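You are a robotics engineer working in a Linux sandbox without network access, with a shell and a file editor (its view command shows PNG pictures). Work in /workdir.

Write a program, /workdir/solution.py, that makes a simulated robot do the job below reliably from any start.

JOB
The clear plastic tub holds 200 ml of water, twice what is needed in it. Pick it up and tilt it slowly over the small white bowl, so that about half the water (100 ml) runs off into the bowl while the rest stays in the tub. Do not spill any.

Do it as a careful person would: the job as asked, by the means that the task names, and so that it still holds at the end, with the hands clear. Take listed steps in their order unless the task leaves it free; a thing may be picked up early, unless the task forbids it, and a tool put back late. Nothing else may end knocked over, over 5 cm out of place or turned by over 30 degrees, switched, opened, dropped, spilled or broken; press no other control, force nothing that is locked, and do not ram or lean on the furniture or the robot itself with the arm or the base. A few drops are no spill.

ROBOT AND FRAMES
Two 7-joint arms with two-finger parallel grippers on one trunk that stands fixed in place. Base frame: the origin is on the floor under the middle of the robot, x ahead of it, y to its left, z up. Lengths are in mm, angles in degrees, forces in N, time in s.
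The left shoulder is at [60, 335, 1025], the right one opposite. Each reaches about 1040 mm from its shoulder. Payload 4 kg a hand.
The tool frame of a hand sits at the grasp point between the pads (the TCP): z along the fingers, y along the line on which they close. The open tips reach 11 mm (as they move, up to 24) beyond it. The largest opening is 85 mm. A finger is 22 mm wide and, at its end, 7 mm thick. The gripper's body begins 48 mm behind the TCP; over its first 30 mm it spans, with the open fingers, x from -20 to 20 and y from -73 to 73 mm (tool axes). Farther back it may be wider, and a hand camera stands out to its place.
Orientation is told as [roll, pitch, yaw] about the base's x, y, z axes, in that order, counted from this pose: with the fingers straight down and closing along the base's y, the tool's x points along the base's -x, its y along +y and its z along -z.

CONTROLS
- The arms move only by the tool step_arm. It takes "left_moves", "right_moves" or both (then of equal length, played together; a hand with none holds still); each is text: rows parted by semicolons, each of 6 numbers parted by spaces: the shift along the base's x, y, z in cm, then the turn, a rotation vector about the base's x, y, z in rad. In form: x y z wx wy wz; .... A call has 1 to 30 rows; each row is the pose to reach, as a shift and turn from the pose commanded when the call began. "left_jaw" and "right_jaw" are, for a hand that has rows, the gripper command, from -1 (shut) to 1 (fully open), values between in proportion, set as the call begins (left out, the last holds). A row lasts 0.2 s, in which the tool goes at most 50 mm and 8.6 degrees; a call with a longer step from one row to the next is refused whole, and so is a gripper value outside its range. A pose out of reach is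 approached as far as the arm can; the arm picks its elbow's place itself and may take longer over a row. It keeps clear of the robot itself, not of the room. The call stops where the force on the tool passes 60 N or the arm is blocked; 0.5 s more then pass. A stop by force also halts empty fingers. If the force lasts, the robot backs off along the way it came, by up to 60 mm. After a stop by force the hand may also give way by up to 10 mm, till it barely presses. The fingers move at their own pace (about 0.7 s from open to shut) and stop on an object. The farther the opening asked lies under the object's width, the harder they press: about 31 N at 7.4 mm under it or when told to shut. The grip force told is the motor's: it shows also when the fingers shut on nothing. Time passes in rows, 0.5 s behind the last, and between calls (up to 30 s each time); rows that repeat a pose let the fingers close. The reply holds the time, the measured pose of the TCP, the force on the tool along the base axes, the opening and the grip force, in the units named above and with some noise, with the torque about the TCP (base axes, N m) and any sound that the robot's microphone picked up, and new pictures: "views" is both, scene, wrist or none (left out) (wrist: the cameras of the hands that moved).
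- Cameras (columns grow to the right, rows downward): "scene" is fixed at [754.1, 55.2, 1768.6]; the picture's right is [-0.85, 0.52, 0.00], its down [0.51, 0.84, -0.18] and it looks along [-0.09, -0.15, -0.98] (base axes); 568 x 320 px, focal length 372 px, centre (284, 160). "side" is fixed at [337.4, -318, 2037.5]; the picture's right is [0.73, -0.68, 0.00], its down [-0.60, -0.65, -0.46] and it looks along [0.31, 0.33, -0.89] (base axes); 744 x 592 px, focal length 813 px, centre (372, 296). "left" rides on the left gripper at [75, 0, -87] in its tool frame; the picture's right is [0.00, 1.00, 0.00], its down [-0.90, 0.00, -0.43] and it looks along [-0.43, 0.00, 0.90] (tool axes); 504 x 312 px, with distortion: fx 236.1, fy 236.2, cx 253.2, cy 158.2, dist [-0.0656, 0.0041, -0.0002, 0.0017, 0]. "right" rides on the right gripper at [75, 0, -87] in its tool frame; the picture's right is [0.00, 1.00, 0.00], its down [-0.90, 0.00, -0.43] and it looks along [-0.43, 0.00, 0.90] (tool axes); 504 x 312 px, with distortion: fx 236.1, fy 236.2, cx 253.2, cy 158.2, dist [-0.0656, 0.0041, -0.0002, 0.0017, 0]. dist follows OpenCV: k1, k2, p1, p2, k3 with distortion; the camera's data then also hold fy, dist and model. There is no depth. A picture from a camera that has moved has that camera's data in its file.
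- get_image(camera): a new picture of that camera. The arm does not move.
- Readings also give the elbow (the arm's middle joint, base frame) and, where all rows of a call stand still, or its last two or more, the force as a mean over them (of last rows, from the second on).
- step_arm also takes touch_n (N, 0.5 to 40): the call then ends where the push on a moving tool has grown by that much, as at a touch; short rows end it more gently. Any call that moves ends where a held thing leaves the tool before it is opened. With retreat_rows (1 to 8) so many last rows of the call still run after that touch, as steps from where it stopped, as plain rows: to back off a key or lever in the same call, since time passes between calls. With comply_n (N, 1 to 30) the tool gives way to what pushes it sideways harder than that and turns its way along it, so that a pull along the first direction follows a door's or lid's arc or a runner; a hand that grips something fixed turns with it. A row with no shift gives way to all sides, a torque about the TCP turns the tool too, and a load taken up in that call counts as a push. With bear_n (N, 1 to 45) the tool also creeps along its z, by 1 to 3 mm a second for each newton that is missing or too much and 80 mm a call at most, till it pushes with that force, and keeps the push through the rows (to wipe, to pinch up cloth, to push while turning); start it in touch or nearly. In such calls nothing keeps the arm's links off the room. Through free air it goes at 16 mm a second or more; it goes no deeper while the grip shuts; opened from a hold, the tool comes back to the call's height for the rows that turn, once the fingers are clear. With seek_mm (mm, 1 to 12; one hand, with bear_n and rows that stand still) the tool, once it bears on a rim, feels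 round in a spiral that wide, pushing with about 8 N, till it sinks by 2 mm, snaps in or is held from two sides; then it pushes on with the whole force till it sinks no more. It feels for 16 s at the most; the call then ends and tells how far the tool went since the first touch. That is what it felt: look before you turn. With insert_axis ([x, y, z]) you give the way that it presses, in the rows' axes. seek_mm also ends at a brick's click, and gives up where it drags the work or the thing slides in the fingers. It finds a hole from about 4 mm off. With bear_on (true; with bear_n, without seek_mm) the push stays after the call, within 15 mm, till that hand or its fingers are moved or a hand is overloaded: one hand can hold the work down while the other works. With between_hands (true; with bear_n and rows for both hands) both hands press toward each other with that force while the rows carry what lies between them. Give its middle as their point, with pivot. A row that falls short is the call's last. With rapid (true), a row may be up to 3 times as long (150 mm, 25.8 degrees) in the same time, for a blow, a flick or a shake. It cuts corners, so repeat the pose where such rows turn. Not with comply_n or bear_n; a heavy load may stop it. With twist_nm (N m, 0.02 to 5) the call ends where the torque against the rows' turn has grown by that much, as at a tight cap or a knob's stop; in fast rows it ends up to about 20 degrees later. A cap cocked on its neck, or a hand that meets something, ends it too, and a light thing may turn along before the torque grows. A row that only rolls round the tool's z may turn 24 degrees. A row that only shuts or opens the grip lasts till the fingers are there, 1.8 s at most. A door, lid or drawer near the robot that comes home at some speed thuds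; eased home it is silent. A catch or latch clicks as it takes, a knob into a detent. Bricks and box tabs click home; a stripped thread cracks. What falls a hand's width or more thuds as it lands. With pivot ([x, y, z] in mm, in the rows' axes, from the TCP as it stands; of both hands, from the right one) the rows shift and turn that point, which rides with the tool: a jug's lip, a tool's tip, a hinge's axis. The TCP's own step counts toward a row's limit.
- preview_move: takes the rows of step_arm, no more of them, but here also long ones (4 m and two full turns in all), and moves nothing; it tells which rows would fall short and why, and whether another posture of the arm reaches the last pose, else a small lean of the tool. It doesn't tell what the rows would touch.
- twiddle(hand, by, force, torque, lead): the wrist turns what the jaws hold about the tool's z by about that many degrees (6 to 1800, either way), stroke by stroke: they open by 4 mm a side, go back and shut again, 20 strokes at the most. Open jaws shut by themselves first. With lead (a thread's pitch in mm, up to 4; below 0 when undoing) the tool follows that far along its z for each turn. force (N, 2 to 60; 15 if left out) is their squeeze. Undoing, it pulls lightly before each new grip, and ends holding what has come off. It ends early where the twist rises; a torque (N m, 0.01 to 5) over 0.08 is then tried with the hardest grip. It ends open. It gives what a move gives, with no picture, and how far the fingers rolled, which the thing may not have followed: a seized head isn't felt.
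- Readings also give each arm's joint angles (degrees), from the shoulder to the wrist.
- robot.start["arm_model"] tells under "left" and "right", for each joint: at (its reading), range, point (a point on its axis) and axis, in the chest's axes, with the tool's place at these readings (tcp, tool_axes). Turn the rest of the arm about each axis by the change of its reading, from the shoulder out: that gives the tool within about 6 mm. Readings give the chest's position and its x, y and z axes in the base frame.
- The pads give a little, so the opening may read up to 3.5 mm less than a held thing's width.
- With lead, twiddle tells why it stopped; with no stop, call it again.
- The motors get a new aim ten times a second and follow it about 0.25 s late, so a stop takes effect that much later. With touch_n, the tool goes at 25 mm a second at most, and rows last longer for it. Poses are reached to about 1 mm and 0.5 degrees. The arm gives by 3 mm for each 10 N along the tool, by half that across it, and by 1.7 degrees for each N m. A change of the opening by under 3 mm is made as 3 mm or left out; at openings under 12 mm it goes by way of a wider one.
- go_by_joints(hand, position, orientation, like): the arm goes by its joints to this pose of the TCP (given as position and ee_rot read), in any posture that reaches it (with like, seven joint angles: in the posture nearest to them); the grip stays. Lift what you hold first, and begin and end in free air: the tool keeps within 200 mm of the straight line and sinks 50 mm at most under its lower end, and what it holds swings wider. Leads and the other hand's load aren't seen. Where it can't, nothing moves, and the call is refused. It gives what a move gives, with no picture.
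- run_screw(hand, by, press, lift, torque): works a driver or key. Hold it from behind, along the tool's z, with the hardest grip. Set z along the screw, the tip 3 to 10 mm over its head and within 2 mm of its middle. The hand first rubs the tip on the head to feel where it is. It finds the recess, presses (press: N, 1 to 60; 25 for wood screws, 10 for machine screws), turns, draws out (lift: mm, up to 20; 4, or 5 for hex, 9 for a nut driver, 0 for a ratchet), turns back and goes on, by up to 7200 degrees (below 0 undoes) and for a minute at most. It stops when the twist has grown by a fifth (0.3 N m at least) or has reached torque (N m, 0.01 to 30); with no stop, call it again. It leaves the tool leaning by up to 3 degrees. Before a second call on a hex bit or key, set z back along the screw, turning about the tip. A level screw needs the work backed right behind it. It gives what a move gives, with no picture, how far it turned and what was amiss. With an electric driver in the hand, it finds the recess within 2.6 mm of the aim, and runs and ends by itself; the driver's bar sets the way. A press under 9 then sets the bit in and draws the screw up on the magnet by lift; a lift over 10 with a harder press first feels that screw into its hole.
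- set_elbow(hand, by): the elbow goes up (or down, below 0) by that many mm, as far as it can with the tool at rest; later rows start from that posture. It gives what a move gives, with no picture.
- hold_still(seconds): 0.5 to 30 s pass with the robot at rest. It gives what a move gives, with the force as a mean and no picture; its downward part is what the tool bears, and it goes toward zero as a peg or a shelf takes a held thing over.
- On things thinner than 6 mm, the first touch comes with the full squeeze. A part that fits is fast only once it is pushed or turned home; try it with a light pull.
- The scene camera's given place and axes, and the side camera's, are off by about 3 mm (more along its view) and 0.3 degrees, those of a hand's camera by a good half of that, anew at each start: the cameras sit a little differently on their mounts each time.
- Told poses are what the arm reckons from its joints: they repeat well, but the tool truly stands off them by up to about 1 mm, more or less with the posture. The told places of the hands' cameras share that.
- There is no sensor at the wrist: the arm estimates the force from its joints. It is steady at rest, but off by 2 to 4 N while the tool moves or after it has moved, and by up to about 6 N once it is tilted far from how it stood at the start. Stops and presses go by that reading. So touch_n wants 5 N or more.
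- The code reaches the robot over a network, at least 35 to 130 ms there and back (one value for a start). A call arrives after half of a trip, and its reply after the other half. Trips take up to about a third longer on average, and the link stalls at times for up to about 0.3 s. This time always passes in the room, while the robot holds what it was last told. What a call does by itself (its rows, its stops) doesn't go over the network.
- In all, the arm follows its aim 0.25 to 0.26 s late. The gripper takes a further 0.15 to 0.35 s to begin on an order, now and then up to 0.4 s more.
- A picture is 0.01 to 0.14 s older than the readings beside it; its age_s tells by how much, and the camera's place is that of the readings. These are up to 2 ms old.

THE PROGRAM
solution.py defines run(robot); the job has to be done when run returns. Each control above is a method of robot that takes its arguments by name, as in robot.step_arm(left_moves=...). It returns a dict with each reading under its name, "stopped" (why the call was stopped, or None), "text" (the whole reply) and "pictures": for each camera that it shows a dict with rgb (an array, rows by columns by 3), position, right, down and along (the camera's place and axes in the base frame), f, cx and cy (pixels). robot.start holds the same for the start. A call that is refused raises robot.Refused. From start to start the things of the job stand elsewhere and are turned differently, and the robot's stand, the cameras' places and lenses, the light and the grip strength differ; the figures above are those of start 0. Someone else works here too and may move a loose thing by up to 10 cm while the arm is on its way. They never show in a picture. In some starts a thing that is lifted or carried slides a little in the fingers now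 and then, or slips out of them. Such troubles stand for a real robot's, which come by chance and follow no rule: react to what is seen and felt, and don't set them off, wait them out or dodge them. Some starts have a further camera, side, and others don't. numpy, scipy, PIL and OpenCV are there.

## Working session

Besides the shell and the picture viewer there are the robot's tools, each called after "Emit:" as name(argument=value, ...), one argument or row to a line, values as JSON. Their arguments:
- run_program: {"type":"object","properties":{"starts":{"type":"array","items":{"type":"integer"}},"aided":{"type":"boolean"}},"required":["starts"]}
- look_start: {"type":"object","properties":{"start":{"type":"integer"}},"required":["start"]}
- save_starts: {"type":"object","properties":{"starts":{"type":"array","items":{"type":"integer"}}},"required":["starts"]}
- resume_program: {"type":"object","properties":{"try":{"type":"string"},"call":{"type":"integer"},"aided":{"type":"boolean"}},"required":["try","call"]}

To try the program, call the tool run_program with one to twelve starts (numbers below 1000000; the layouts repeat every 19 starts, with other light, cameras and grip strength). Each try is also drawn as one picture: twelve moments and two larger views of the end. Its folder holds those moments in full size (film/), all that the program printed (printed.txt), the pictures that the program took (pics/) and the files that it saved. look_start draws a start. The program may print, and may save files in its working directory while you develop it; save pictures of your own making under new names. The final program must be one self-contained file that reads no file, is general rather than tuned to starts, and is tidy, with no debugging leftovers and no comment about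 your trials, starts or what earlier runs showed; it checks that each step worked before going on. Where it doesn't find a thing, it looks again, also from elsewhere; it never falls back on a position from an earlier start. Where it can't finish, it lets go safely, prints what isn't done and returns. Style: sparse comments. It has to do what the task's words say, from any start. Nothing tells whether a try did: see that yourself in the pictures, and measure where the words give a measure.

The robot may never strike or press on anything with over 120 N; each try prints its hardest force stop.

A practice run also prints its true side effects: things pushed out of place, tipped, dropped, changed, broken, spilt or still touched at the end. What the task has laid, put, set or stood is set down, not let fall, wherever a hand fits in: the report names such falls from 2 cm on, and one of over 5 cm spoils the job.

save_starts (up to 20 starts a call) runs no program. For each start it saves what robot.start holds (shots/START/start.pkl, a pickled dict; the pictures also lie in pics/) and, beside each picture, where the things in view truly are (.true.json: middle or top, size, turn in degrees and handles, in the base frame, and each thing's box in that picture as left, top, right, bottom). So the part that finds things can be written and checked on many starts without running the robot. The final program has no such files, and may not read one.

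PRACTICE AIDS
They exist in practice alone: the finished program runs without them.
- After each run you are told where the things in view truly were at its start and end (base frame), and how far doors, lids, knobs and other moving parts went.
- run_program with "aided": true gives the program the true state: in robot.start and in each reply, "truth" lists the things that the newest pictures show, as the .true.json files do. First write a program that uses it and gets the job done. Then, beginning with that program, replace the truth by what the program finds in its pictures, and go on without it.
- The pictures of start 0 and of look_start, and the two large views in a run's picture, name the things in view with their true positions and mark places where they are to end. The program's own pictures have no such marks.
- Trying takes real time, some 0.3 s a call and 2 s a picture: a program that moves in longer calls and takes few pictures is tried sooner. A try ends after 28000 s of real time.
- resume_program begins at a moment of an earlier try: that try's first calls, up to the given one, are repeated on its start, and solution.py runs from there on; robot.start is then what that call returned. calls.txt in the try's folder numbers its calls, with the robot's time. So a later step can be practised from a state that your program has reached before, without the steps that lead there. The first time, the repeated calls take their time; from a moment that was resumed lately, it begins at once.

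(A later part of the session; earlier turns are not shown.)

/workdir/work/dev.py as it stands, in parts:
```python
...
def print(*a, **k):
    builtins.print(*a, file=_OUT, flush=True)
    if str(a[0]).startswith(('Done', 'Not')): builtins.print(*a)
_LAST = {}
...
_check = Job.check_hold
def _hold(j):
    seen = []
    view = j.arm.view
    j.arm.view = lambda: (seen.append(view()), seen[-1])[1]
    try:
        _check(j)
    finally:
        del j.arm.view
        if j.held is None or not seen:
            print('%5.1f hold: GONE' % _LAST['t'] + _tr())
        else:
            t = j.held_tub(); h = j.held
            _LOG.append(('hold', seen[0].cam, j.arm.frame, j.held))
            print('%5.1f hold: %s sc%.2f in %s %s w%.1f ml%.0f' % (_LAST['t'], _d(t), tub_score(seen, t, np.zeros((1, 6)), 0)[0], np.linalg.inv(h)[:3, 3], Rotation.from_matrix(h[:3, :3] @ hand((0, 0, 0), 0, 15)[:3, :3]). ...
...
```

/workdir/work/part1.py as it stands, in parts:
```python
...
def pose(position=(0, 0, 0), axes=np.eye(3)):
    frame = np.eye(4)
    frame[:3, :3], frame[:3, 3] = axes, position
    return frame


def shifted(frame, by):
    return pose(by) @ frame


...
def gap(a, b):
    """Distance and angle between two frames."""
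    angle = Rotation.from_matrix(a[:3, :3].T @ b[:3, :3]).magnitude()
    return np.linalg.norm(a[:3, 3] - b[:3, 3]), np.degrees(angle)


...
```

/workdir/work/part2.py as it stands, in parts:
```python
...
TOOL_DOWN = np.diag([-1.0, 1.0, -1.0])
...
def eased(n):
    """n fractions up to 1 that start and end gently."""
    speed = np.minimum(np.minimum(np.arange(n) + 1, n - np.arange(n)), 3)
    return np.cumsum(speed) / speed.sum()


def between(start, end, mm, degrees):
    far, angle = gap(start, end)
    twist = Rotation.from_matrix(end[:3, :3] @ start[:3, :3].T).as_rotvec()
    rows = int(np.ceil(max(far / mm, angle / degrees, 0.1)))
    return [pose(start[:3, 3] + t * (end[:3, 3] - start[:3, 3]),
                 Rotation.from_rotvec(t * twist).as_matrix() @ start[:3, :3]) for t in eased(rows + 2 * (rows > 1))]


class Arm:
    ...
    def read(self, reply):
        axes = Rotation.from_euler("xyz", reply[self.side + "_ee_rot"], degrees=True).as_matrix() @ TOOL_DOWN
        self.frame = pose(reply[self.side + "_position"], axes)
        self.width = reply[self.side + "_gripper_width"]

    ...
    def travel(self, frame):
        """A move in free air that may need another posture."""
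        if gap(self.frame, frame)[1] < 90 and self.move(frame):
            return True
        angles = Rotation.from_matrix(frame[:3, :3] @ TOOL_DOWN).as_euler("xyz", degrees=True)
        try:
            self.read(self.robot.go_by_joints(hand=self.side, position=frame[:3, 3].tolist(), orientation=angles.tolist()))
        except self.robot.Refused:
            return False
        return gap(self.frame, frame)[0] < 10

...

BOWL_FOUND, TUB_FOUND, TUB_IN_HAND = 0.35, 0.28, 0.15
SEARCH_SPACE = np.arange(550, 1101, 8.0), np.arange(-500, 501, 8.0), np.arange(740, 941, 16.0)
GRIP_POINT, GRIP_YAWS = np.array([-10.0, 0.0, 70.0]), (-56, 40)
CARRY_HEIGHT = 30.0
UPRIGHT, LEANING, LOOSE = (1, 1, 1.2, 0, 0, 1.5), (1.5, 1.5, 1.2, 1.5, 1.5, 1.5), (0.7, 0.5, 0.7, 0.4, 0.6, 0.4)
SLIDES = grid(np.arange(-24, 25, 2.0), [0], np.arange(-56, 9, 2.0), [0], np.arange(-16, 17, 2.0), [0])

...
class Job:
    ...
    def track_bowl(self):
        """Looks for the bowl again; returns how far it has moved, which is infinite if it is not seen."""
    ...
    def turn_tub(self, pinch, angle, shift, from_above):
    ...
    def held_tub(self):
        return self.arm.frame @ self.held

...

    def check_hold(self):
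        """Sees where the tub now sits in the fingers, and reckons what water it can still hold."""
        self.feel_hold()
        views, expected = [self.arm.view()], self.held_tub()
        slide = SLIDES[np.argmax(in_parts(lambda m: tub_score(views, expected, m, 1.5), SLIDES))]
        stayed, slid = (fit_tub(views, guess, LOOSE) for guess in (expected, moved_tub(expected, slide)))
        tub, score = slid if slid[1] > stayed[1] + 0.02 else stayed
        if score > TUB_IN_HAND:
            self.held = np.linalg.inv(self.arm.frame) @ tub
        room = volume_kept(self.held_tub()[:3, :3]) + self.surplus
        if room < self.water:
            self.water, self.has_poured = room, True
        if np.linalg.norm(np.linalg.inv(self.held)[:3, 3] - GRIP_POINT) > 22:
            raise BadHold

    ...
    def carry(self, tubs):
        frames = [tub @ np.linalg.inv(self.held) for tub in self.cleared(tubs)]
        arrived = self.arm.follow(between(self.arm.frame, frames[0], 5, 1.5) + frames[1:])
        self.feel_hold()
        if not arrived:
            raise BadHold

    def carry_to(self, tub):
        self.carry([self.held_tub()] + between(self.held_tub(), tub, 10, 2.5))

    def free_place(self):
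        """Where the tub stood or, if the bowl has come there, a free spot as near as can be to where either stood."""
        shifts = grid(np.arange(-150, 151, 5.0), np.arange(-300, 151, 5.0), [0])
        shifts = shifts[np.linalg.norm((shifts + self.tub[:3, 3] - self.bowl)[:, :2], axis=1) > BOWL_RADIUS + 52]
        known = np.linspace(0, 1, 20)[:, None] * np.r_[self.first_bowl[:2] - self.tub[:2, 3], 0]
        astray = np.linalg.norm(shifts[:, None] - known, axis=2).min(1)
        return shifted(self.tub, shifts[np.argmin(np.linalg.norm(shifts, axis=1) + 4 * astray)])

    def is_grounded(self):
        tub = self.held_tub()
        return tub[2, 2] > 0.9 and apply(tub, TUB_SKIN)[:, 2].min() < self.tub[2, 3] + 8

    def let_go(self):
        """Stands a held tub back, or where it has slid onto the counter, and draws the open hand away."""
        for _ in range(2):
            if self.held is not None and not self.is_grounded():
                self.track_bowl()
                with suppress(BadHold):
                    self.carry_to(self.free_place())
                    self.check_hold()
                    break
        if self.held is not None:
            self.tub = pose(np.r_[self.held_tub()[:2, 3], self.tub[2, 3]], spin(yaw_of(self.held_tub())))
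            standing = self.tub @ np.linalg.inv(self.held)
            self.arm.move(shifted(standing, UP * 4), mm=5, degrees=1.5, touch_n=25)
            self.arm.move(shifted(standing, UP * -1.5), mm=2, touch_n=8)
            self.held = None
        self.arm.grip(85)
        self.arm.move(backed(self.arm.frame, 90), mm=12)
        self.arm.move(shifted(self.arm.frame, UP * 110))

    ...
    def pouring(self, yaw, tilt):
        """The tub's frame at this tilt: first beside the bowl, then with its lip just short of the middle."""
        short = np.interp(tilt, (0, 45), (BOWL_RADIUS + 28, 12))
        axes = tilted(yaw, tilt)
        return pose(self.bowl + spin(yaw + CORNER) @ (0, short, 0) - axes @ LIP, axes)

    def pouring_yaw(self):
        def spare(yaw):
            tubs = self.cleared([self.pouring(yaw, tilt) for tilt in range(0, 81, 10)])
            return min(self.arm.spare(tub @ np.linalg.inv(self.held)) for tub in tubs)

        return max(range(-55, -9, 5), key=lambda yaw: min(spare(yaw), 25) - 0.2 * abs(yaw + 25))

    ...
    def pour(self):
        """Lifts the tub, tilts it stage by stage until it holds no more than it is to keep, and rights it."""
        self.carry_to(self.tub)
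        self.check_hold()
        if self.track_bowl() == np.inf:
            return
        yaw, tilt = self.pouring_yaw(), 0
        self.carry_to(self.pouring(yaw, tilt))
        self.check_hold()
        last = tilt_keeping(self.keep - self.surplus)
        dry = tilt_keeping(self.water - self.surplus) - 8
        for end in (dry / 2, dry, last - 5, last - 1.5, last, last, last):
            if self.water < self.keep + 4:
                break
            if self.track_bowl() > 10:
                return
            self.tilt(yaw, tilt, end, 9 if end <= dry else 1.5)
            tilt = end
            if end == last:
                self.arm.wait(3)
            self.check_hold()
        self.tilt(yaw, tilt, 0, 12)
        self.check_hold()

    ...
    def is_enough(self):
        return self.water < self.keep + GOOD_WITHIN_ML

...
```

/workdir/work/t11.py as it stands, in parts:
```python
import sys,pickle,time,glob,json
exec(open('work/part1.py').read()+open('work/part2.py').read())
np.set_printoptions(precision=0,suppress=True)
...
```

```bash
cd /workdir && python3 - <<'E'
s=open('work/part2.py').read()
def rep(a,b):
    global s
    assert s.count(a)==1,(s.count(a),a)
    s=s.replace(a,b)
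rep('''            self.held = np.linalg.inv(self.arm.frame) @ tub
''','''            # The tub can slide and swing between the pads but hardly gives sideways, so that part is averaged.
            change = np.linalg.inv(self.arm.frame) @ tub @ np.linalg.inv(self.held)
            twist = Rotation.from_matrix(change[:3, :3]).as_rotvec() * (0.3, 1, 0.3)
            self.held = pose(change[:3, 3] * (1, 0.3, 1), Rotation.from_rotvec(twist).as_matrix()) @ self.held
''')
rep("def check_hold(self):","def check_hold(self, most_slide=28):")
rep("GRIP_POINT) > 22:","GRIP_POINT) > most_slide:")
rep('''        self.carry_to(self.tub)
        self.check_hold()
''','''        self.carry_to(self.tub)
        self.check_hold(most_slide=13)
''')
open('work/part2.py','w').write(s)
d=open('work/dev.py').read()
d=d.replace("def _hold(j):","def _hold(j, **k):").replace("_check(j)","_check(j, **k)")
open('work/dev.py','w').write(d)
E
cat > work/corrupt.py <<'E'

# falsifies a belief once, as if the thing had been moved just then
_N = {}
def _after(name, nth, mode, act):
    f = getattr(Job, name)
    def g(j, *a, **k):
        r = f(j, *a, **k)
        key = name, nth, mode
        _N[key] = _N.get(key, 0) + 1
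        if _N[key] == nth and MODES.get(round(_LAST['tub0'][0])) == mode:
            act(j); print('CORRUPT', mode)
        return r
    setattr(Job, name, g)
MODES = {879: 'A', 888: 'B', 912: 'C', 847: 'D', 833: 'E', 859: 'F'}
def _tub(by):
    def act(j): j.tub = shifted(j.tub, by)
    return act
def _bowl(by):
    def act(j): j.bowl = j.bowl + by
    return act
_after('look_down', 1, 'A', _tub((30, 70, 0)))
_after('confirm', 1, 'B', _tub((45, -30, 0)))
_after('track_bowl', 2, 'C', _bowl((-30, 80, 0)))
_after('track_bowl', 2, 'D', _bowl((20, -70, 0)))
_after('look_down', 1, 'E', _tub((20, -35, 0)))
_after('survey', 1, 'F', _tub((-40, -90, 0)))
_sv = Job.__init__
def _init0(j, r):
    _sv(j, r); _LAST['tub0'] = [t for t in r.start['truth'] if t['name'] == 'food tub'][0]['centre']
Job.__init__ = _init0
E
cat work/part1.py work/part2.py work/dev.py work/corrupt.py > solution.py; cd /tmp && python3 -c "
import runpy; runpy.run_path('/workdir/solution.py')"
```

```text
(no output)
```

Emit:
run_program(
  starts=[58,61,68,64,71,75],
  aided=true,
)

```text
start 58: the program ran to its end; ended at 132 s after 69 calls; force stops 0; side effects: none; picture: runs/011_start58/film.png
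truly, at the start (base frame, mm): food tub middle [879.0, 89.0, 867.0], turned 173.0 degrees; small bowl middle [888.0, -36.0, 821.0], turned 98.0 degrees
truly, at the end (base frame, mm): food tub middle [880.0, 90.0, 867.0], turned 173.0 degrees; small bowl middle [888.0, -36.0, 821.0], turned 98.0 degrees; cup peg middle [992.0, 198.0, 886.0], turned -90.0 degrees; vacuum flask middle [1073.0, 209.0, 967.0], turned 153.0 degrees; flask cap middle [1080.0, 153.0, 849.0], turned -90.0 degrees; deep plate middle [1111.0, 5.0, 941.0], turned -86.0 degrees; heater spout middle [1170.0, -217.0, 940.0], turned to 0.0 degrees (shut 0.0, open 16.0); dish rack middle [1120.0, 82.0, 903.0], turned -90.0 degrees; drip tray spout middle [1102.0, -110.0, 805.0], turned to -0.0 degrees (shut -30.0, open 30.0); top sink drawer middle [964.0, 80.0, 666.0], slid to 0.0 (shut 0.0, open 340.0); hot water lever middle [1182.0, -152.0, 1171.0], turned to 0.0 degrees (shut 0.0, open 80.0)
truly, parts that move: heater spout turns from 0 (shut) to 16 (open) degrees: 0 at the start, 0 to 0 on the way, 0 at the end; hot water lever turns from 0 (shut) to 80 (open) degrees: 0 at the start, 0 to 0 on the way, 0 at the end; drip tray spout turns from -30 (shut) to 30 (open) degrees: -0 at the start, -0 to -0 on the way, -0 at the end; top sink drawer slides from 0 (shut) to 340 (open) mm: 0 at the start, 0 to 0 on the way, 0 at the end; right burner knob turns from 0 (shut) to 150 (open) degrees: 0 at the start, 0 to 0 on the way, 0 at the end; middle sink drawer slides from 0 (shut) to 340 (open) mm: 0 at the start, 0 to 0 on the way, 0 at the end
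Done. About 106 ml were poured and 93 ml are in the tub.

start 61: the program ran to its end; ended at 132 s after 71 calls; force stops 0; side effects: none; picture: runs/011_start61/film.png
truly, at the start (base frame, mm): food tub middle [888.0, 163.0, 867.0], turned -180.0 degrees; small bowl middle [853.0, 10.0, 821.0], turned -164.0 degrees
truly, at the end (base frame, mm): food tub middle [901.0, 158.0, 867.0], turned -180.0 degrees; small bowl middle [853.0, 10.0, 821.0], turned -164.0 degrees; cup peg middle [992.0, 148.0, 886.0], turned -90.0 degrees; vacuum flask middle [1073.0, 159.0, 967.0], turned 153.0 degrees; flask cap middle [1080.0, 103.0, 849.0], turned -90.0 degrees; deep plate middle [1111.0, -45.0, 941.0], turned -86.0 degrees; dish rack middle [1120.0, 32.0, 903.0], turned -90.0 degrees; right burner knob middle [804.0, 311.0, 625.0], turned to 0.0 degrees (shut 0.0, open 150.0); drip tray spout middle [1102.0, -160.0, 805.0], turned to -0.0 degrees (shut -30.0, open 30.0)
truly, parts that move: drip tray spout turns from -30 (shut) to 30 (open) degrees: -0 at the start, -0 to -0 on the way, -0 at the end; top sink drawer slides from 0 (shut) to 340 (open) mm: 0 at the start, 0 to 0 on the way, 0 at the end; right burner knob turns from 0 (shut) to 150 (open) degrees: 0 at the start, 0 to 0 on the way, 0 at the end; water temperature dial turns from -55 (shut) to 55 (open) degrees: -15 at the start, -15 to -15 on the way, -15 at the end; middle sink drawer slides from 0 (shut) to 340 (open) mm: 0 at the start, 0 to 0 on the way, 0 at the end
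Done. About 100 ml were poured and 98 ml are in the tub.

start 68: the program ran to its end; ended at 155 s after 83 calls; force stops 0; side effects: none; picture: runs/011_start68/film.png
truly, at the start (base frame, mm): food tub middle [912.0, 154.0, 867.0], turned 172.0 degrees; small bowl middle [885.0, -71.0, 821.0], turned -129.0 degrees
truly, at the end (base frame, mm): food tub middle [912.0, 153.0, 867.0], turned 173.0 degrees; small bowl middle [885.0, -71.0, 821.0], turned -129.0 degrees; cup peg middle [992.0, 148.0, 886.0], turned -90.0 degrees; vacuum flask middle [1073.0, 159.0, 967.0], turned 153.0 degrees; flask cap middle [1080.0, 103.0, 849.0], turned -90.0 degrees; right burner knob middle [804.0, 311.0, 625.0], turned to 0.0 degrees (shut 0.0, open 150.0); dish rack middle [1120.0, 32.0, 903.0], turned -90.0 degrees; heater spout middle [1170.0, -267.0, 940.0], turned to 0.0 degrees (shut 0.0, open 16.0); deep plate middle [1111.0, -45.0, 941.0], turned -86.0 degrees; drip tray spout middle [1102.0, -160.0, 805.0], turned to -0.0 degrees (shut -30.0, open 30.0); top sink drawer middle [964.0, 30.0, 666.0], slid to 0.0 (shut 0.0, open 340.0)
truly, parts that move: heater spout turns from 0 (shut) to 16 (open) degrees: 0 at the start, 0 to 0 on the way, 0 at the end; drip tray spout turns from -30 (shut) to 30 (open) degrees: -0 at the start, -0 to -0 on the way, -0 at the end; top sink drawer slides from 0 (shut) to 340 (open) mm: 0 at the start, 0 to 0 on the way, 0 at the end; right burner knob turns from 0 (shut) to 150 (open) degrees: 0 at the start, 0 to 0 on the way, 0 at the end; spray trigger turns from 0 (shut) to 24 (open) degrees: -0 at the start, -0 to -0 on the way, -0 at the end; water temperature dial turns from -55 (shut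) to 55 (open) degrees: -15 at the start, -15 to -15 on the way, -15 at the end
Done. About 104 ml were poured and 95 ml are in the tub.

start 64: the program ran to its end; ended at 156 s after 83 calls; force stops 0; side effects: none; picture: runs/011_start64/film.png
truly, at the start (base frame, mm): food tub middle [847.0, 104.0, 867.0], turned -31.0 degrees; small bowl middle [819.0, -63.0, 821.0], turned 53.0 degrees
truly, at the end (base frame, mm): food tub middle [848.0, 103.0, 867.0], turned -32.0 degrees; small bowl middle [807.0, -102.0, 821.0], turned 52.0 degrees; cup peg middle [942.0, 148.0, 886.0], turned -90.0 degrees; vacuum flask middle [1023.0, 159.0, 967.0], turned 153.0 degrees; flask cap middle [1030.0, 103.0, 849.0], turned -90.0 degrees; right burner knob middle [754.0, 311.0, 625.0], turned to 0.0 degrees (shut 0.0, open 150.0); dish rack middle [1070.0, 32.0, 903.0], turned -90.0 degrees; deep plate middle [1061.0, -45.0, 941.0], turned -86.0 degrees; heater spout middle [1120.0, -267.0, 940.0], turned to 0.0 degrees (shut 0.0, open 16.0); drip tray spout middle [1052.0, -160.0, 805.0], turned to -0.0 degrees (shut -30.0, open 30.0)
truly, parts that move: heater spout turns from 0 (shut) to 16 (open) degrees: 0 at the start, 0 to 0 on the way, 0 at the end; drip tray spout turns from -30 (shut) to 30 (open) degrees: -0 at the start, -0 to -0 on the way, -0 at the end; top sink drawer slides from 0 (shut) to 340 (open) mm: 0 at the start, 0 to 0 on the way, 0 at the end; right burner knob turns from 0 (shut) to 150 (open) degrees: 0 at the start, 0 to 0 on the way, 0 at the end; middle sink drawer slides from 0 (shut) to 340 (open) mm: 0 at the start, 0 to 0 on the way, 0 at the end; water temperature dial turns from -55 (shut) to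 55 (open) degrees: -15 at the start, -15 to -15 on the way, -15 at the end
Done. About 98 ml were poured and 101 ml are in the tub.

start 71: the program ran to its end; ended at 151 s after 79 calls; force stops 0; side effects: none; picture: runs/011_start71/film.png
truly, at the start (base frame, mm): food tub middle [833.0, 148.0, 867.0], turned -88.0 degrees; small bowl middle [867.0, -84.0, 821.0], turned 180.0 degrees
truly, at the end (base frame, mm): food tub middle [848.0, 149.0, 867.0], turned -45.0 degrees; small bowl middle [867.0, -84.0, 821.0], turned 180.0 degrees; cup peg middle [992.0, 148.0, 886.0], turned -90.0 degrees; vacuum flask middle [1073.0, 159.0, 967.0], turned 153.0 degrees; right burner knob middle [804.0, 311.0, 625.0], turned to 0.0 degrees (shut 0.0, open 150.0); flask cap middle [1080.0, 103.0, 849.0], turned -90.0 degrees; heater spout middle [1170.0, -267.0, 940.0], turned to 0.0 degrees (shut 0.0, open 16.0)
truly, parts that move: heater spout turns from 0 (shut) to 16 (open) degrees: 0 at the start, 0 to 0 on the way, 0 at the end; right burner knob turns from 0 (shut) to 150 (open) degrees: 0 at the start, 0 to 0 on the way, 0 at the end; top sink drawer slides from 0 (shut) to 340 (open) mm: 0 at the start, 0 to 0 on the way, 0 at the end; drip tray spout turns from -30 (shut) to 30 (open) degrees: -0 at the start, -0 to -0 on the way, -0 at the end; water temperature dial turns from -55 (shut) to 55 (open) degrees: -15 at the start, -15 to -15 on the way, -15 at the end
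Done. About 103 ml were poured and 98 ml are in the tub.

start 75: the program ran to its end; ended at 121 s after 61 calls; force stops 0; side effects: none; picture: runs/011_start75/film.png
truly, at the start (base frame, mm): food tub middle [859.0, 208.0, 867.0], turned -11.0 degrees; small bowl middle [842.0, -24.0, 821.0], turned 92.0 degrees
truly, at the end (base frame, mm): food tub middle [860.0, 208.0, 867.0], turned -11.0 degrees; small bowl middle [842.0, -24.0, 821.0], turned 92.0 degrees; cup peg middle [992.0, 198.0, 886.0], turned -90.0 degrees; vacuum flask middle [1073.0, 209.0, 967.0], turned 153.0 degrees; right burner knob middle [804.0, 361.0, 625.0], turned to 0.0 degrees (shut 0.0, open 150.0); flask cap middle [1080.0, 153.0, 849.0], turned -90.0 degrees
truly, parts that move: top sink drawer slides from 0 (shut) to 340 (open) mm: 0 at the start, 0 to 0 on the way, 0 at the end; right burner knob turns from 0 (shut) to 150 (open) degrees: 0 at the start, 0 to 0 on the way, 0 at the end; drip tray spout turns from -30 (shut) to 30 (open) degrees: -0 at the start, -0 to -0 on the way, -0 at the end
Done. About 100 ml were poured and 103 ml are in the tub.
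```

```bash
cd /workdir && python3 - <<'E'
s=open('work/part2.py').read()
def rep(a,b):
    global s
    assert s.count(a)==1,(s.count(a),a)
    s=s.replace(a,b)
rep('''def between(start, end, mm, degrees):
    far, angle = gap(start, end)
    twist = Rotation.from_matrix(end[:3, :3] @ start[:3, :3].T).as_rotvec()
    rows = int(np.ceil(max(far / mm, angle / degrees, 0.1)))
    return [pose(start[:3, 3] + t * (end[:3, 3] - start[:3, 3]),
                 Rotation.from_rotvec(t * twist).as_matrix() @ start[:3, :3]) for t in eased(rows + 2 * (rows > 1))]
''','''def partway(start, end, fraction):
    twist = Rotation.from_matrix(end[:3, :3] @ start[:3, :3].T).as_rotvec()
    axes = Rotation.from_rotvec(fraction * twist).as_matrix() @ start[:3, :3]
    return pose(start[:3, 3] + fraction * (end[:3, 3] - start[:3, 3]), axes)


def between(start, end, mm, degrees):
    """Frames from start to end, at most so many mm and degrees apart."""
    far, angle = gap(start, end)
    rows = int(np.ceil(max(far / mm, angle / degrees, 0.1)))
    return [partway(start, end, fraction) for fraction in eased(rows + 2 * (rows > 1))]
''')
rep('''    def carry_to(self, tub):
        self.carry([self.held_tub()] + between(self.held_tub(), tub, 10, 2.5))
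''','''    def carry_toward(self, goal, most_slide=MOST_SLIDE):
        """Carries the tub one short leg and checks the hold; True if that was the last leg."""
        now = self.held_tub()
        legs = np.linalg.norm(goal[:2, 3] - now[:2, 3]) // 40 + 1
        self.carry([now] + between(now, partway(now, goal, 1 / legs), 10, 2.5))
        self.check_hold(most_slide)
        return legs == 1
''')
rep("def check_hold(self, most_slide=28):","def check_hold(self, most_slide=MOST_SLIDE):")
rep("CARRY_HEIGHT = 30.0\n","CARRY_HEIGHT, MOST_SLIDE = 30.0, 28.0\n")
rep('''        for _ in range(2):
            if self.held is not None and not self.is_grounded():
                self.track_bowl()
                with suppress(BadHold):
                    self.carry_to(self.free_place())
                    self.check_hold()
                    break
''','''        for _ in range(12):
            if self.held is None or self.is_grounded():
                break
            self.track_bowl()
            with suppress(BadHold):
                if self.carry_toward(self.free_place(), most_slide=np.inf):
                    break
''')
rep('''        self.carry_to(self.tub)
        self.check_hold(most_slide=13)
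        if self.track_bowl() == np.inf:
            return
        yaw, tilt = self.pouring_yaw(), 0
        self.carry_to(self.pouring(yaw, tilt))
        self.check_hold()
''','''        self.carry_toward(self.tub, most_slide=13)
        for _ in range(12):
            if self.track_bowl() == np.inf:
                return
            yaw, tilt = self.pouring_yaw(), 0
            if self.carry_toward(self.pouring(yaw, tilt)):
                break
        else:
            return
''')
open('work/part2.py','w').write(s)
d=open('work/dev.py').read()
d=d.replace("def _hold(j, **k):","def _hold(j, *a, **k):").replace("_check(j, **k)","_check(j, *a, **k)")
open('work/dev.py','w').write(d)
E
cat work/part1.py work/part2.py > /tmp/final.py; awk 'length>120' /tmp/final.py; python3 -m pyflakes /tmp/final.py 2>&1 | head; sed -n '/^# -* the job/,$p' /tmp/final.py | sed -n '125,330p'
```

```text
            self.read(self.robot.go_by_joints(hand=self.side, position=frame[:3, 3].tolist(), orientation=angles.tolist()))
python3.13: No module named pyflakes
        flat = np.r_[apply(self.tub, TUB_SKIN)[:, 0], self.bowl[0] - 45, self.bowl[0] + 45]
        needed = apply(tub, TUB_SKIN)[:, 0]
        least, most = flat.min() + 3 - needed.min(), flat.max() - 3 - needed.max()
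        return shifted(tub, (np.clip(0, least, most) if least < most else (least + most) / 2, 0, 0))

    def plan_turn(self):
        """How far out of line the tub would end, a pinch on its end wall (in its frame), the turn and the shift."""
        foot = self.tub[:3, 3]
        inward = np.r_[(self.arm.shoulder - foot)[:2], 0]
        inward /= np.linalg.norm(inward)
        across = 90 if (self.tub[:3, 1] @ inward) < 0 else -90
        plans = [(np.inf, 90, None, 0, 0)]
        for end, skew in grid([-1, 1], [0, -8, 8, -16, 16]):
            tips = spin(across) @ (12, 43.7 * end, TUB_HEIGHT - 11)
            first, pinch = (backed(hand(tips, across + s, 38), 24) for s in (skew, 0))
            if self.arm.spare(shifted(self.tub @ first, UP * 45)) < 0:
                continue
            for angle, pull in grid(np.arange(-110, 111, 5), [0, 20, 40]):
                after = shifted(self.turned(angle), pull * inward)
                spare = self.arm.spare(shifted(after @ pinch, UP * 45))
                if spare > 0 and abs((yaw_of(after) + across + 180) % 360 - 180) < 66:
                    yaw, off = self.grip_yaw(after)
                    edge = max(0, GRIP_YAWS[0] + 12 - yaw, yaw - GRIP_YAWS[1] + 12)
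                    spare = min(spare, self.arm.spare(self.grip_frame(after, yaw)))
                    cost = 6 * off + 3 * abs(skew) + 2 * pull + edge + 0.2 * abs(angle) + 0.5 * max(0, 25 - spare)
                    plans.append((cost, off, first, angle, after[:3, 3] - foot))
        return min(plans, key=lambda plan: plan[0])[1:]

    def turn_tub(self, pinch, angle, shift, from_above):
        if self.arm.move(shifted(self.tub @ pinch, UP * 45), opening=26) and self.confirm([from_above]):
            if self.arm.move(self.tub @ pinch, mm=6, touch_n=10):
                self.arm.grip(0)
                if 1 < self.arm.width < 12:
                    lifted = shifted(self.tub, UP * 3)
                    after = pose(lifted[:3, 3] + shift, spin(angle) @ lifted[:3, :3])
                    self.arm.follow([f @ pinch for f in [lifted] * 2 + between(lifted, after, 4, 2.5)])
                    self.arm.move(shifted(self.arm.frame, UP * -3))
                    self.tub = shifted(after, UP * -3)
                self.arm.grip(26)
            self.arm.move(shifted(self.arm.frame, UP * 45), mm=10)
        self.arm.move(backed(self.arm.frame, 40))

    def needed_turning(self, from_above):
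        """Turns the tub if the fingers cannot reach round its narrow side as it stands."""
        off = self.grip_yaw(self.tub)[1]
        if off > 4:
            off_after, *plan = self.plan_turn()
            if off_after < off:
                self.turn_tub(*plan, from_above)
                return True
        if off > 15:
            raise Trouble("the tub is out of reach")
        return False

    # ---- taking and putting back

    def approach(self):
        """Brings the open hand before the tub, looking twice, and gauges the water; False if the tub has gone."""
        sightings = []
        for back, up in ((115, 95), (80, 0)):
            frame = shifted(backed(self.grip_frame(self.tub), back), UP * up)
            view = self.arm.move(frame, mm=20, opening=85) and self.confirm()
            if not view:
                return False
            sightings.append((view, self.tub))
        level = water_level(sightings) if self.tub[2, 2] > 0.999 else None
        if level is not None:
            seen = volume_below(level)
            if self.has_poured:
                self.surplus = float(np.clip(self.surplus + seen - self.water, -25, 25))
                self.water = seen
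            elif abs(seen - STATED_ML) < 60:
                self.at_first = self.water = seen
        return True

    def take(self):
        if self.arm.move(self.grip_frame(self.tub), mm=8) and self.confirm():
            self.arm.grip(0)
            if 53 < self.arm.width < 62:
                self.tub = pose(plumb(self.tub)[:3, 3], spin(yaw_of(self.arm.frame[:, [2]])))
                self.held = np.linalg.inv(self.arm.frame) @ self.tub
        return self.held is not None

    def held_tub(self):
        return self.arm.frame @ self.held

    def feel_hold(self):
        if self.arm.width < 50:
            self.tub, self.held = self.held_tub(), None
            raise BadHold

    def check_hold(self, most_slide=MOST_SLIDE):
        """Sees where the tub now sits in the fingers, and reckons what water it can still hold."""
        self.feel_hold()
        views, expected = [self.arm.view()], self.held_tub()
        slide = SLIDES[np.argmax(in_parts(lambda m: tub_score(views, expected, m, 1.5), SLIDES))]
        stayed, slid = (fit_tub(views, guess, LOOSE) for guess in (expected, moved_tub(expected, slide)))
        tub, score = slid if slid[1] > stayed[1] + 0.02 else stayed
        if score > TUB_IN_HAND:
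            # The tub can slide and swing between the pads but hardly gives sideways, so that part is averaged.
            change = np.linalg.inv(self.arm.frame) @ tub @ np.linalg.inv(self.held)
            twist = Rotation.from_matrix(change[:3, :3]).as_rotvec() * (0.3, 1, 0.3)
            self.held = pose(change[:3, 3] * (1, 0.3, 1), Rotation.from_rotvec(twist).as_matrix()) @ self.held
        room = volume_kept(self.held_tub()[:3, :3]) + self.surplus
        if room < self.water:
            self.water, self.has_poured = room, True
        if np.linalg.norm(np.linalg.inv(self.held)[:3, 3] - GRIP_POINT) > most_slide:
            raise BadHold

    def cleared(self, tubs):
        """These frames of the tub, each at the least height where it and the hand clear counter and bowl."""
        skin = np.vstack([TUB_SKIN, apply(np.linalg.inv(self.held), HAND_SKIN)])
        heights = []
        for tub in tubs:
            points = apply(tub, skin)
            outside = np.maximum(np.linalg.norm(points[:, :2] - self.bowl[:2], axis=1) - BOWL_RADIUS - 8, 0)
            ground = np.maximum(self.bowl[2] + 13 - 2 * outside, self.tub[2, 3] + CARRY_HEIGHT)
            heights.append(tub[2, 3] + (ground - points[:, 2]).max())
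        heights = np.maximum(heights, gaussian_filter1d(maximum_filter1d(heights, 3), 1.0, mode="nearest"))
        return [shifted(tub, UP * (z - tub[2, 3])) for tub, z in zip(tubs, heights)]

    def carry(self, tubs):
        frames = [tub @ np.linalg.inv(self.held) for tub in self.cleared(tubs)]
        arrived = self.arm.follow(between(self.arm.frame, frames[0], 5, 1.5) + frames[1:])
        self.feel_hold()
        if not arrived:
            raise BadHold

    def carry_toward(self, goal, most_slide=MOST_SLIDE):
        """Carries the tub one short leg and checks the hold; True if that was the last leg."""
        now = self.held_tub()
        legs = np.linalg.norm(goal[:2, 3] - now[:2, 3]) // 40 + 1
        self.carry([now] + between(now, partway(now, goal, 1 / legs), 10, 2.5))
        self.check_hold(most_slide)
        return legs == 1

    def free_place(self):
        """Where the tub stood or, if the bowl has come there, a free spot as near as can be to where either stood."""
        shifts = grid(np.arange(-150, 151, 5.0), np.arange(-300, 151, 5.0), [0])
        shifts = shifts[np.linalg.norm((shifts + self.tub[:3, 3] - self.bowl)[:, :2], axis=1) > BOWL_RADIUS + 52]
        known = np.linspace(0, 1, 20)[:, None] * np.r_[self.first_bowl[:2] - self.tub[:2, 3], 0]
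        astray = np.linalg.norm(shifts[:, None] - known, axis=2).min(1)
        return shifted(self.tub, shifts[np.argmin(np.linalg.norm(shifts, axis=1) + 4 * astray)])

    def is_grounded(self):
        tub = self.held_tub()
        return tub[2, 2] > 0.9 and apply(tub, TUB_SKIN)[:, 2].min() < self.tub[2, 3] + 8

    def let_go(self):
        """Stands a held tub back, or where it has slid onto the counter, and draws the open hand away."""
        for _ in range(12):
            if self.held is None or self.is_grounded():
                break
            self.track_bowl()
            with suppress(BadHold):
                if self.carry_toward(self.free_place(), most_slide=np.inf):
                    break
        if self.held is not None:
            self.tub = pose(np.r_[self.held_tub()[:2, 3], self.tub[2, 3]], spin(yaw_of(self.held_tub())))
            standing = self.tub @ np.linalg.inv(self.held)
            self.arm.move(shifted(standing, UP * 4), mm=5, degrees=1.5, touch_n=25)
            self.arm.move(shifted(standing, UP * -1.5), mm=2, touch_n=8)
            self.held = None
        self.arm.grip(85)
        self.arm.move(backed(self.arm.frame, 90), mm=12)
        self.arm.move(shifted(self.arm.frame, UP * 110))

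    # ---- pouring

    def pouring(self, yaw, tilt):
        """The tub's frame at this tilt: first beside the bowl, then with its lip just short of the middle."""
        short = np.interp(tilt, (0, 45), (BOWL_RADIUS + 28, 12))
        axes = tilted(yaw, tilt)
        return pose(self.bowl + spin(yaw + CORNER) @ (0, short, 0) - axes @ LIP, axes)

    def pouring_yaw(self):
        def spare(yaw):
            tubs = self.cleared([self.pouring(yaw, tilt) for tilt in range(0, 81, 10)])
            return min(self.arm.spare(tub @ np.linalg.inv(self.held)) for tub in tubs)

        return max(range(-55, -9, 5), key=lambda yaw: min(spare(yaw), 25) - 0.2 * abs(yaw + 25))

    def tilt(self, yaw, start, end, rate):
        tilts = start + (end - start) * eased(int(abs(end - start) / rate * 5) + 2)
        self.carry([self.pouring(yaw, tilt) for tilt in tilts])

    def pour(self):
        """Lifts the tub, tilts it stage by stage until it holds no more than it is to keep, and rights it."""
        self.carry_toward(self.tub, most_slide=13)
        for _ in range(12):
            if self.track_bowl() == np.inf:
                return
            yaw, tilt = self.pouring_yaw(), 0
            if self.carry_toward(self.pouring(yaw, tilt)):
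                break
        else:
            return
        last = tilt_keeping(self.keep - self.surplus)
        dry = tilt_keeping(self.water - self.surplus) - 8
        for end in (dry / 2, dry, last - 5, last - 1.5, last, last, last):
            if self.water < self.keep + 4:
                break
            if self.track_bowl() > 10:
                return
            self.tilt(yaw, tilt, end, 9 if end <= dry else 1.5)
            tilt = end
```

```bash
cd /workdir && python3 - <<'E'
s=open('work/part2.py').read()
def rep(a,b):
    global s
    assert s.count(a)==1,(s.count(a),a)
    s=s.replace(a,b)
rep('''        angles = Rotation.from_matrix(frame[:3, :3] @ TOOL_DOWN).as_euler("xyz", degrees=True)
        try:
            self.read(self.robot.go_by_joints(hand=self.side, position=frame[:3, 3].tolist(), orientation=angles.tolist()))
''','''        angles = Rotation.from_matrix(frame[:3, :3] @ TOOL_DOWN).as_euler("xyz", degrees=True).tolist()
        try:
            self.read(self.robot.go_by_joints(hand=self.side, position=frame[:3, 3].tolist(), orientation=angles))
''')
rep('''            if self.has_poured:
                self.surplus = float(np.clip(self.surplus + seen - self.water, -25, 25))
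                self.water = seen
''','''            if self.is_enough():
                self.surplus = float(np.clip(self.surplus + seen - self.water, -25, 25))
            if self.has_poured:
                self.water = seen
''')
rep('''BOWL_FOUND, TUB_FOUND, TUB_IN_HAND = 0.35, 0.28, 0.15
''','''BOWL_FOUND, TUB_FOUND, TUB_IN_HAND = 0.35, 0.28, 0.15  # least scores
''')
rep('''UPRIGHT, LEANING, LOOSE = (1, 1, 1.2, 0, 0, 1.5), (1.5, 1.5, 1.2, 1.5, 1.5, 1.5), (0.7, 0.5, 0.7, 0.4, 0.6, 0.4)
''','''UPRIGHT = 1, 1, 1.2, 0, 0, 1.5  # how freely a fit shifts and turns the tub
LEANING = 1.5, 1.5, 1.2, 1.5, 1.5, 1.5
LOOSE = 0.7, 0.5, 0.7, 0.4, 0.6, 0.4
''')
rep('''        """Stands a held tub back, or where it has slid onto the counter, and draws the open hand away."""''','''        """Puts a held tub back (or down where it has slid onto the counter) and draws the open hand away."""''')
rep('''    def turn_tub(self, pinch, angle, shift, from_above):
''','''    def turn_tub(self, pinch, angle, shift, from_above):
        """Pinches the rim, eases the tub off the counter and turns it."""
''')
open('work/part2.py','w').write(s)
E
cat work/part1.py work/part2.py > solution.py; awk 'length>120' solution.py; wc -l solution.py; python3 - <<'E'
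import ast,re
src=open('/workdir/solution.py').read(); t=ast.parse(src)
names={n.name for n in ast.walk(t) if isinstance(n,(ast.FunctionDef,ast.ClassDef))}|{x.id for n in t.body if isinstance(n,ast.Assign) for g in n.targets for x in ast.walk(g) if isinstance(x,ast.Name)}
print('unused:',[n for n in names if len(re.findall(r'\b'+n+r'\b',src))<2])
E
md5sum solution.py
```

```text
764 solution.py
unused: []
8c1598a456e20ee86facf132c05a69be  solution.py
```

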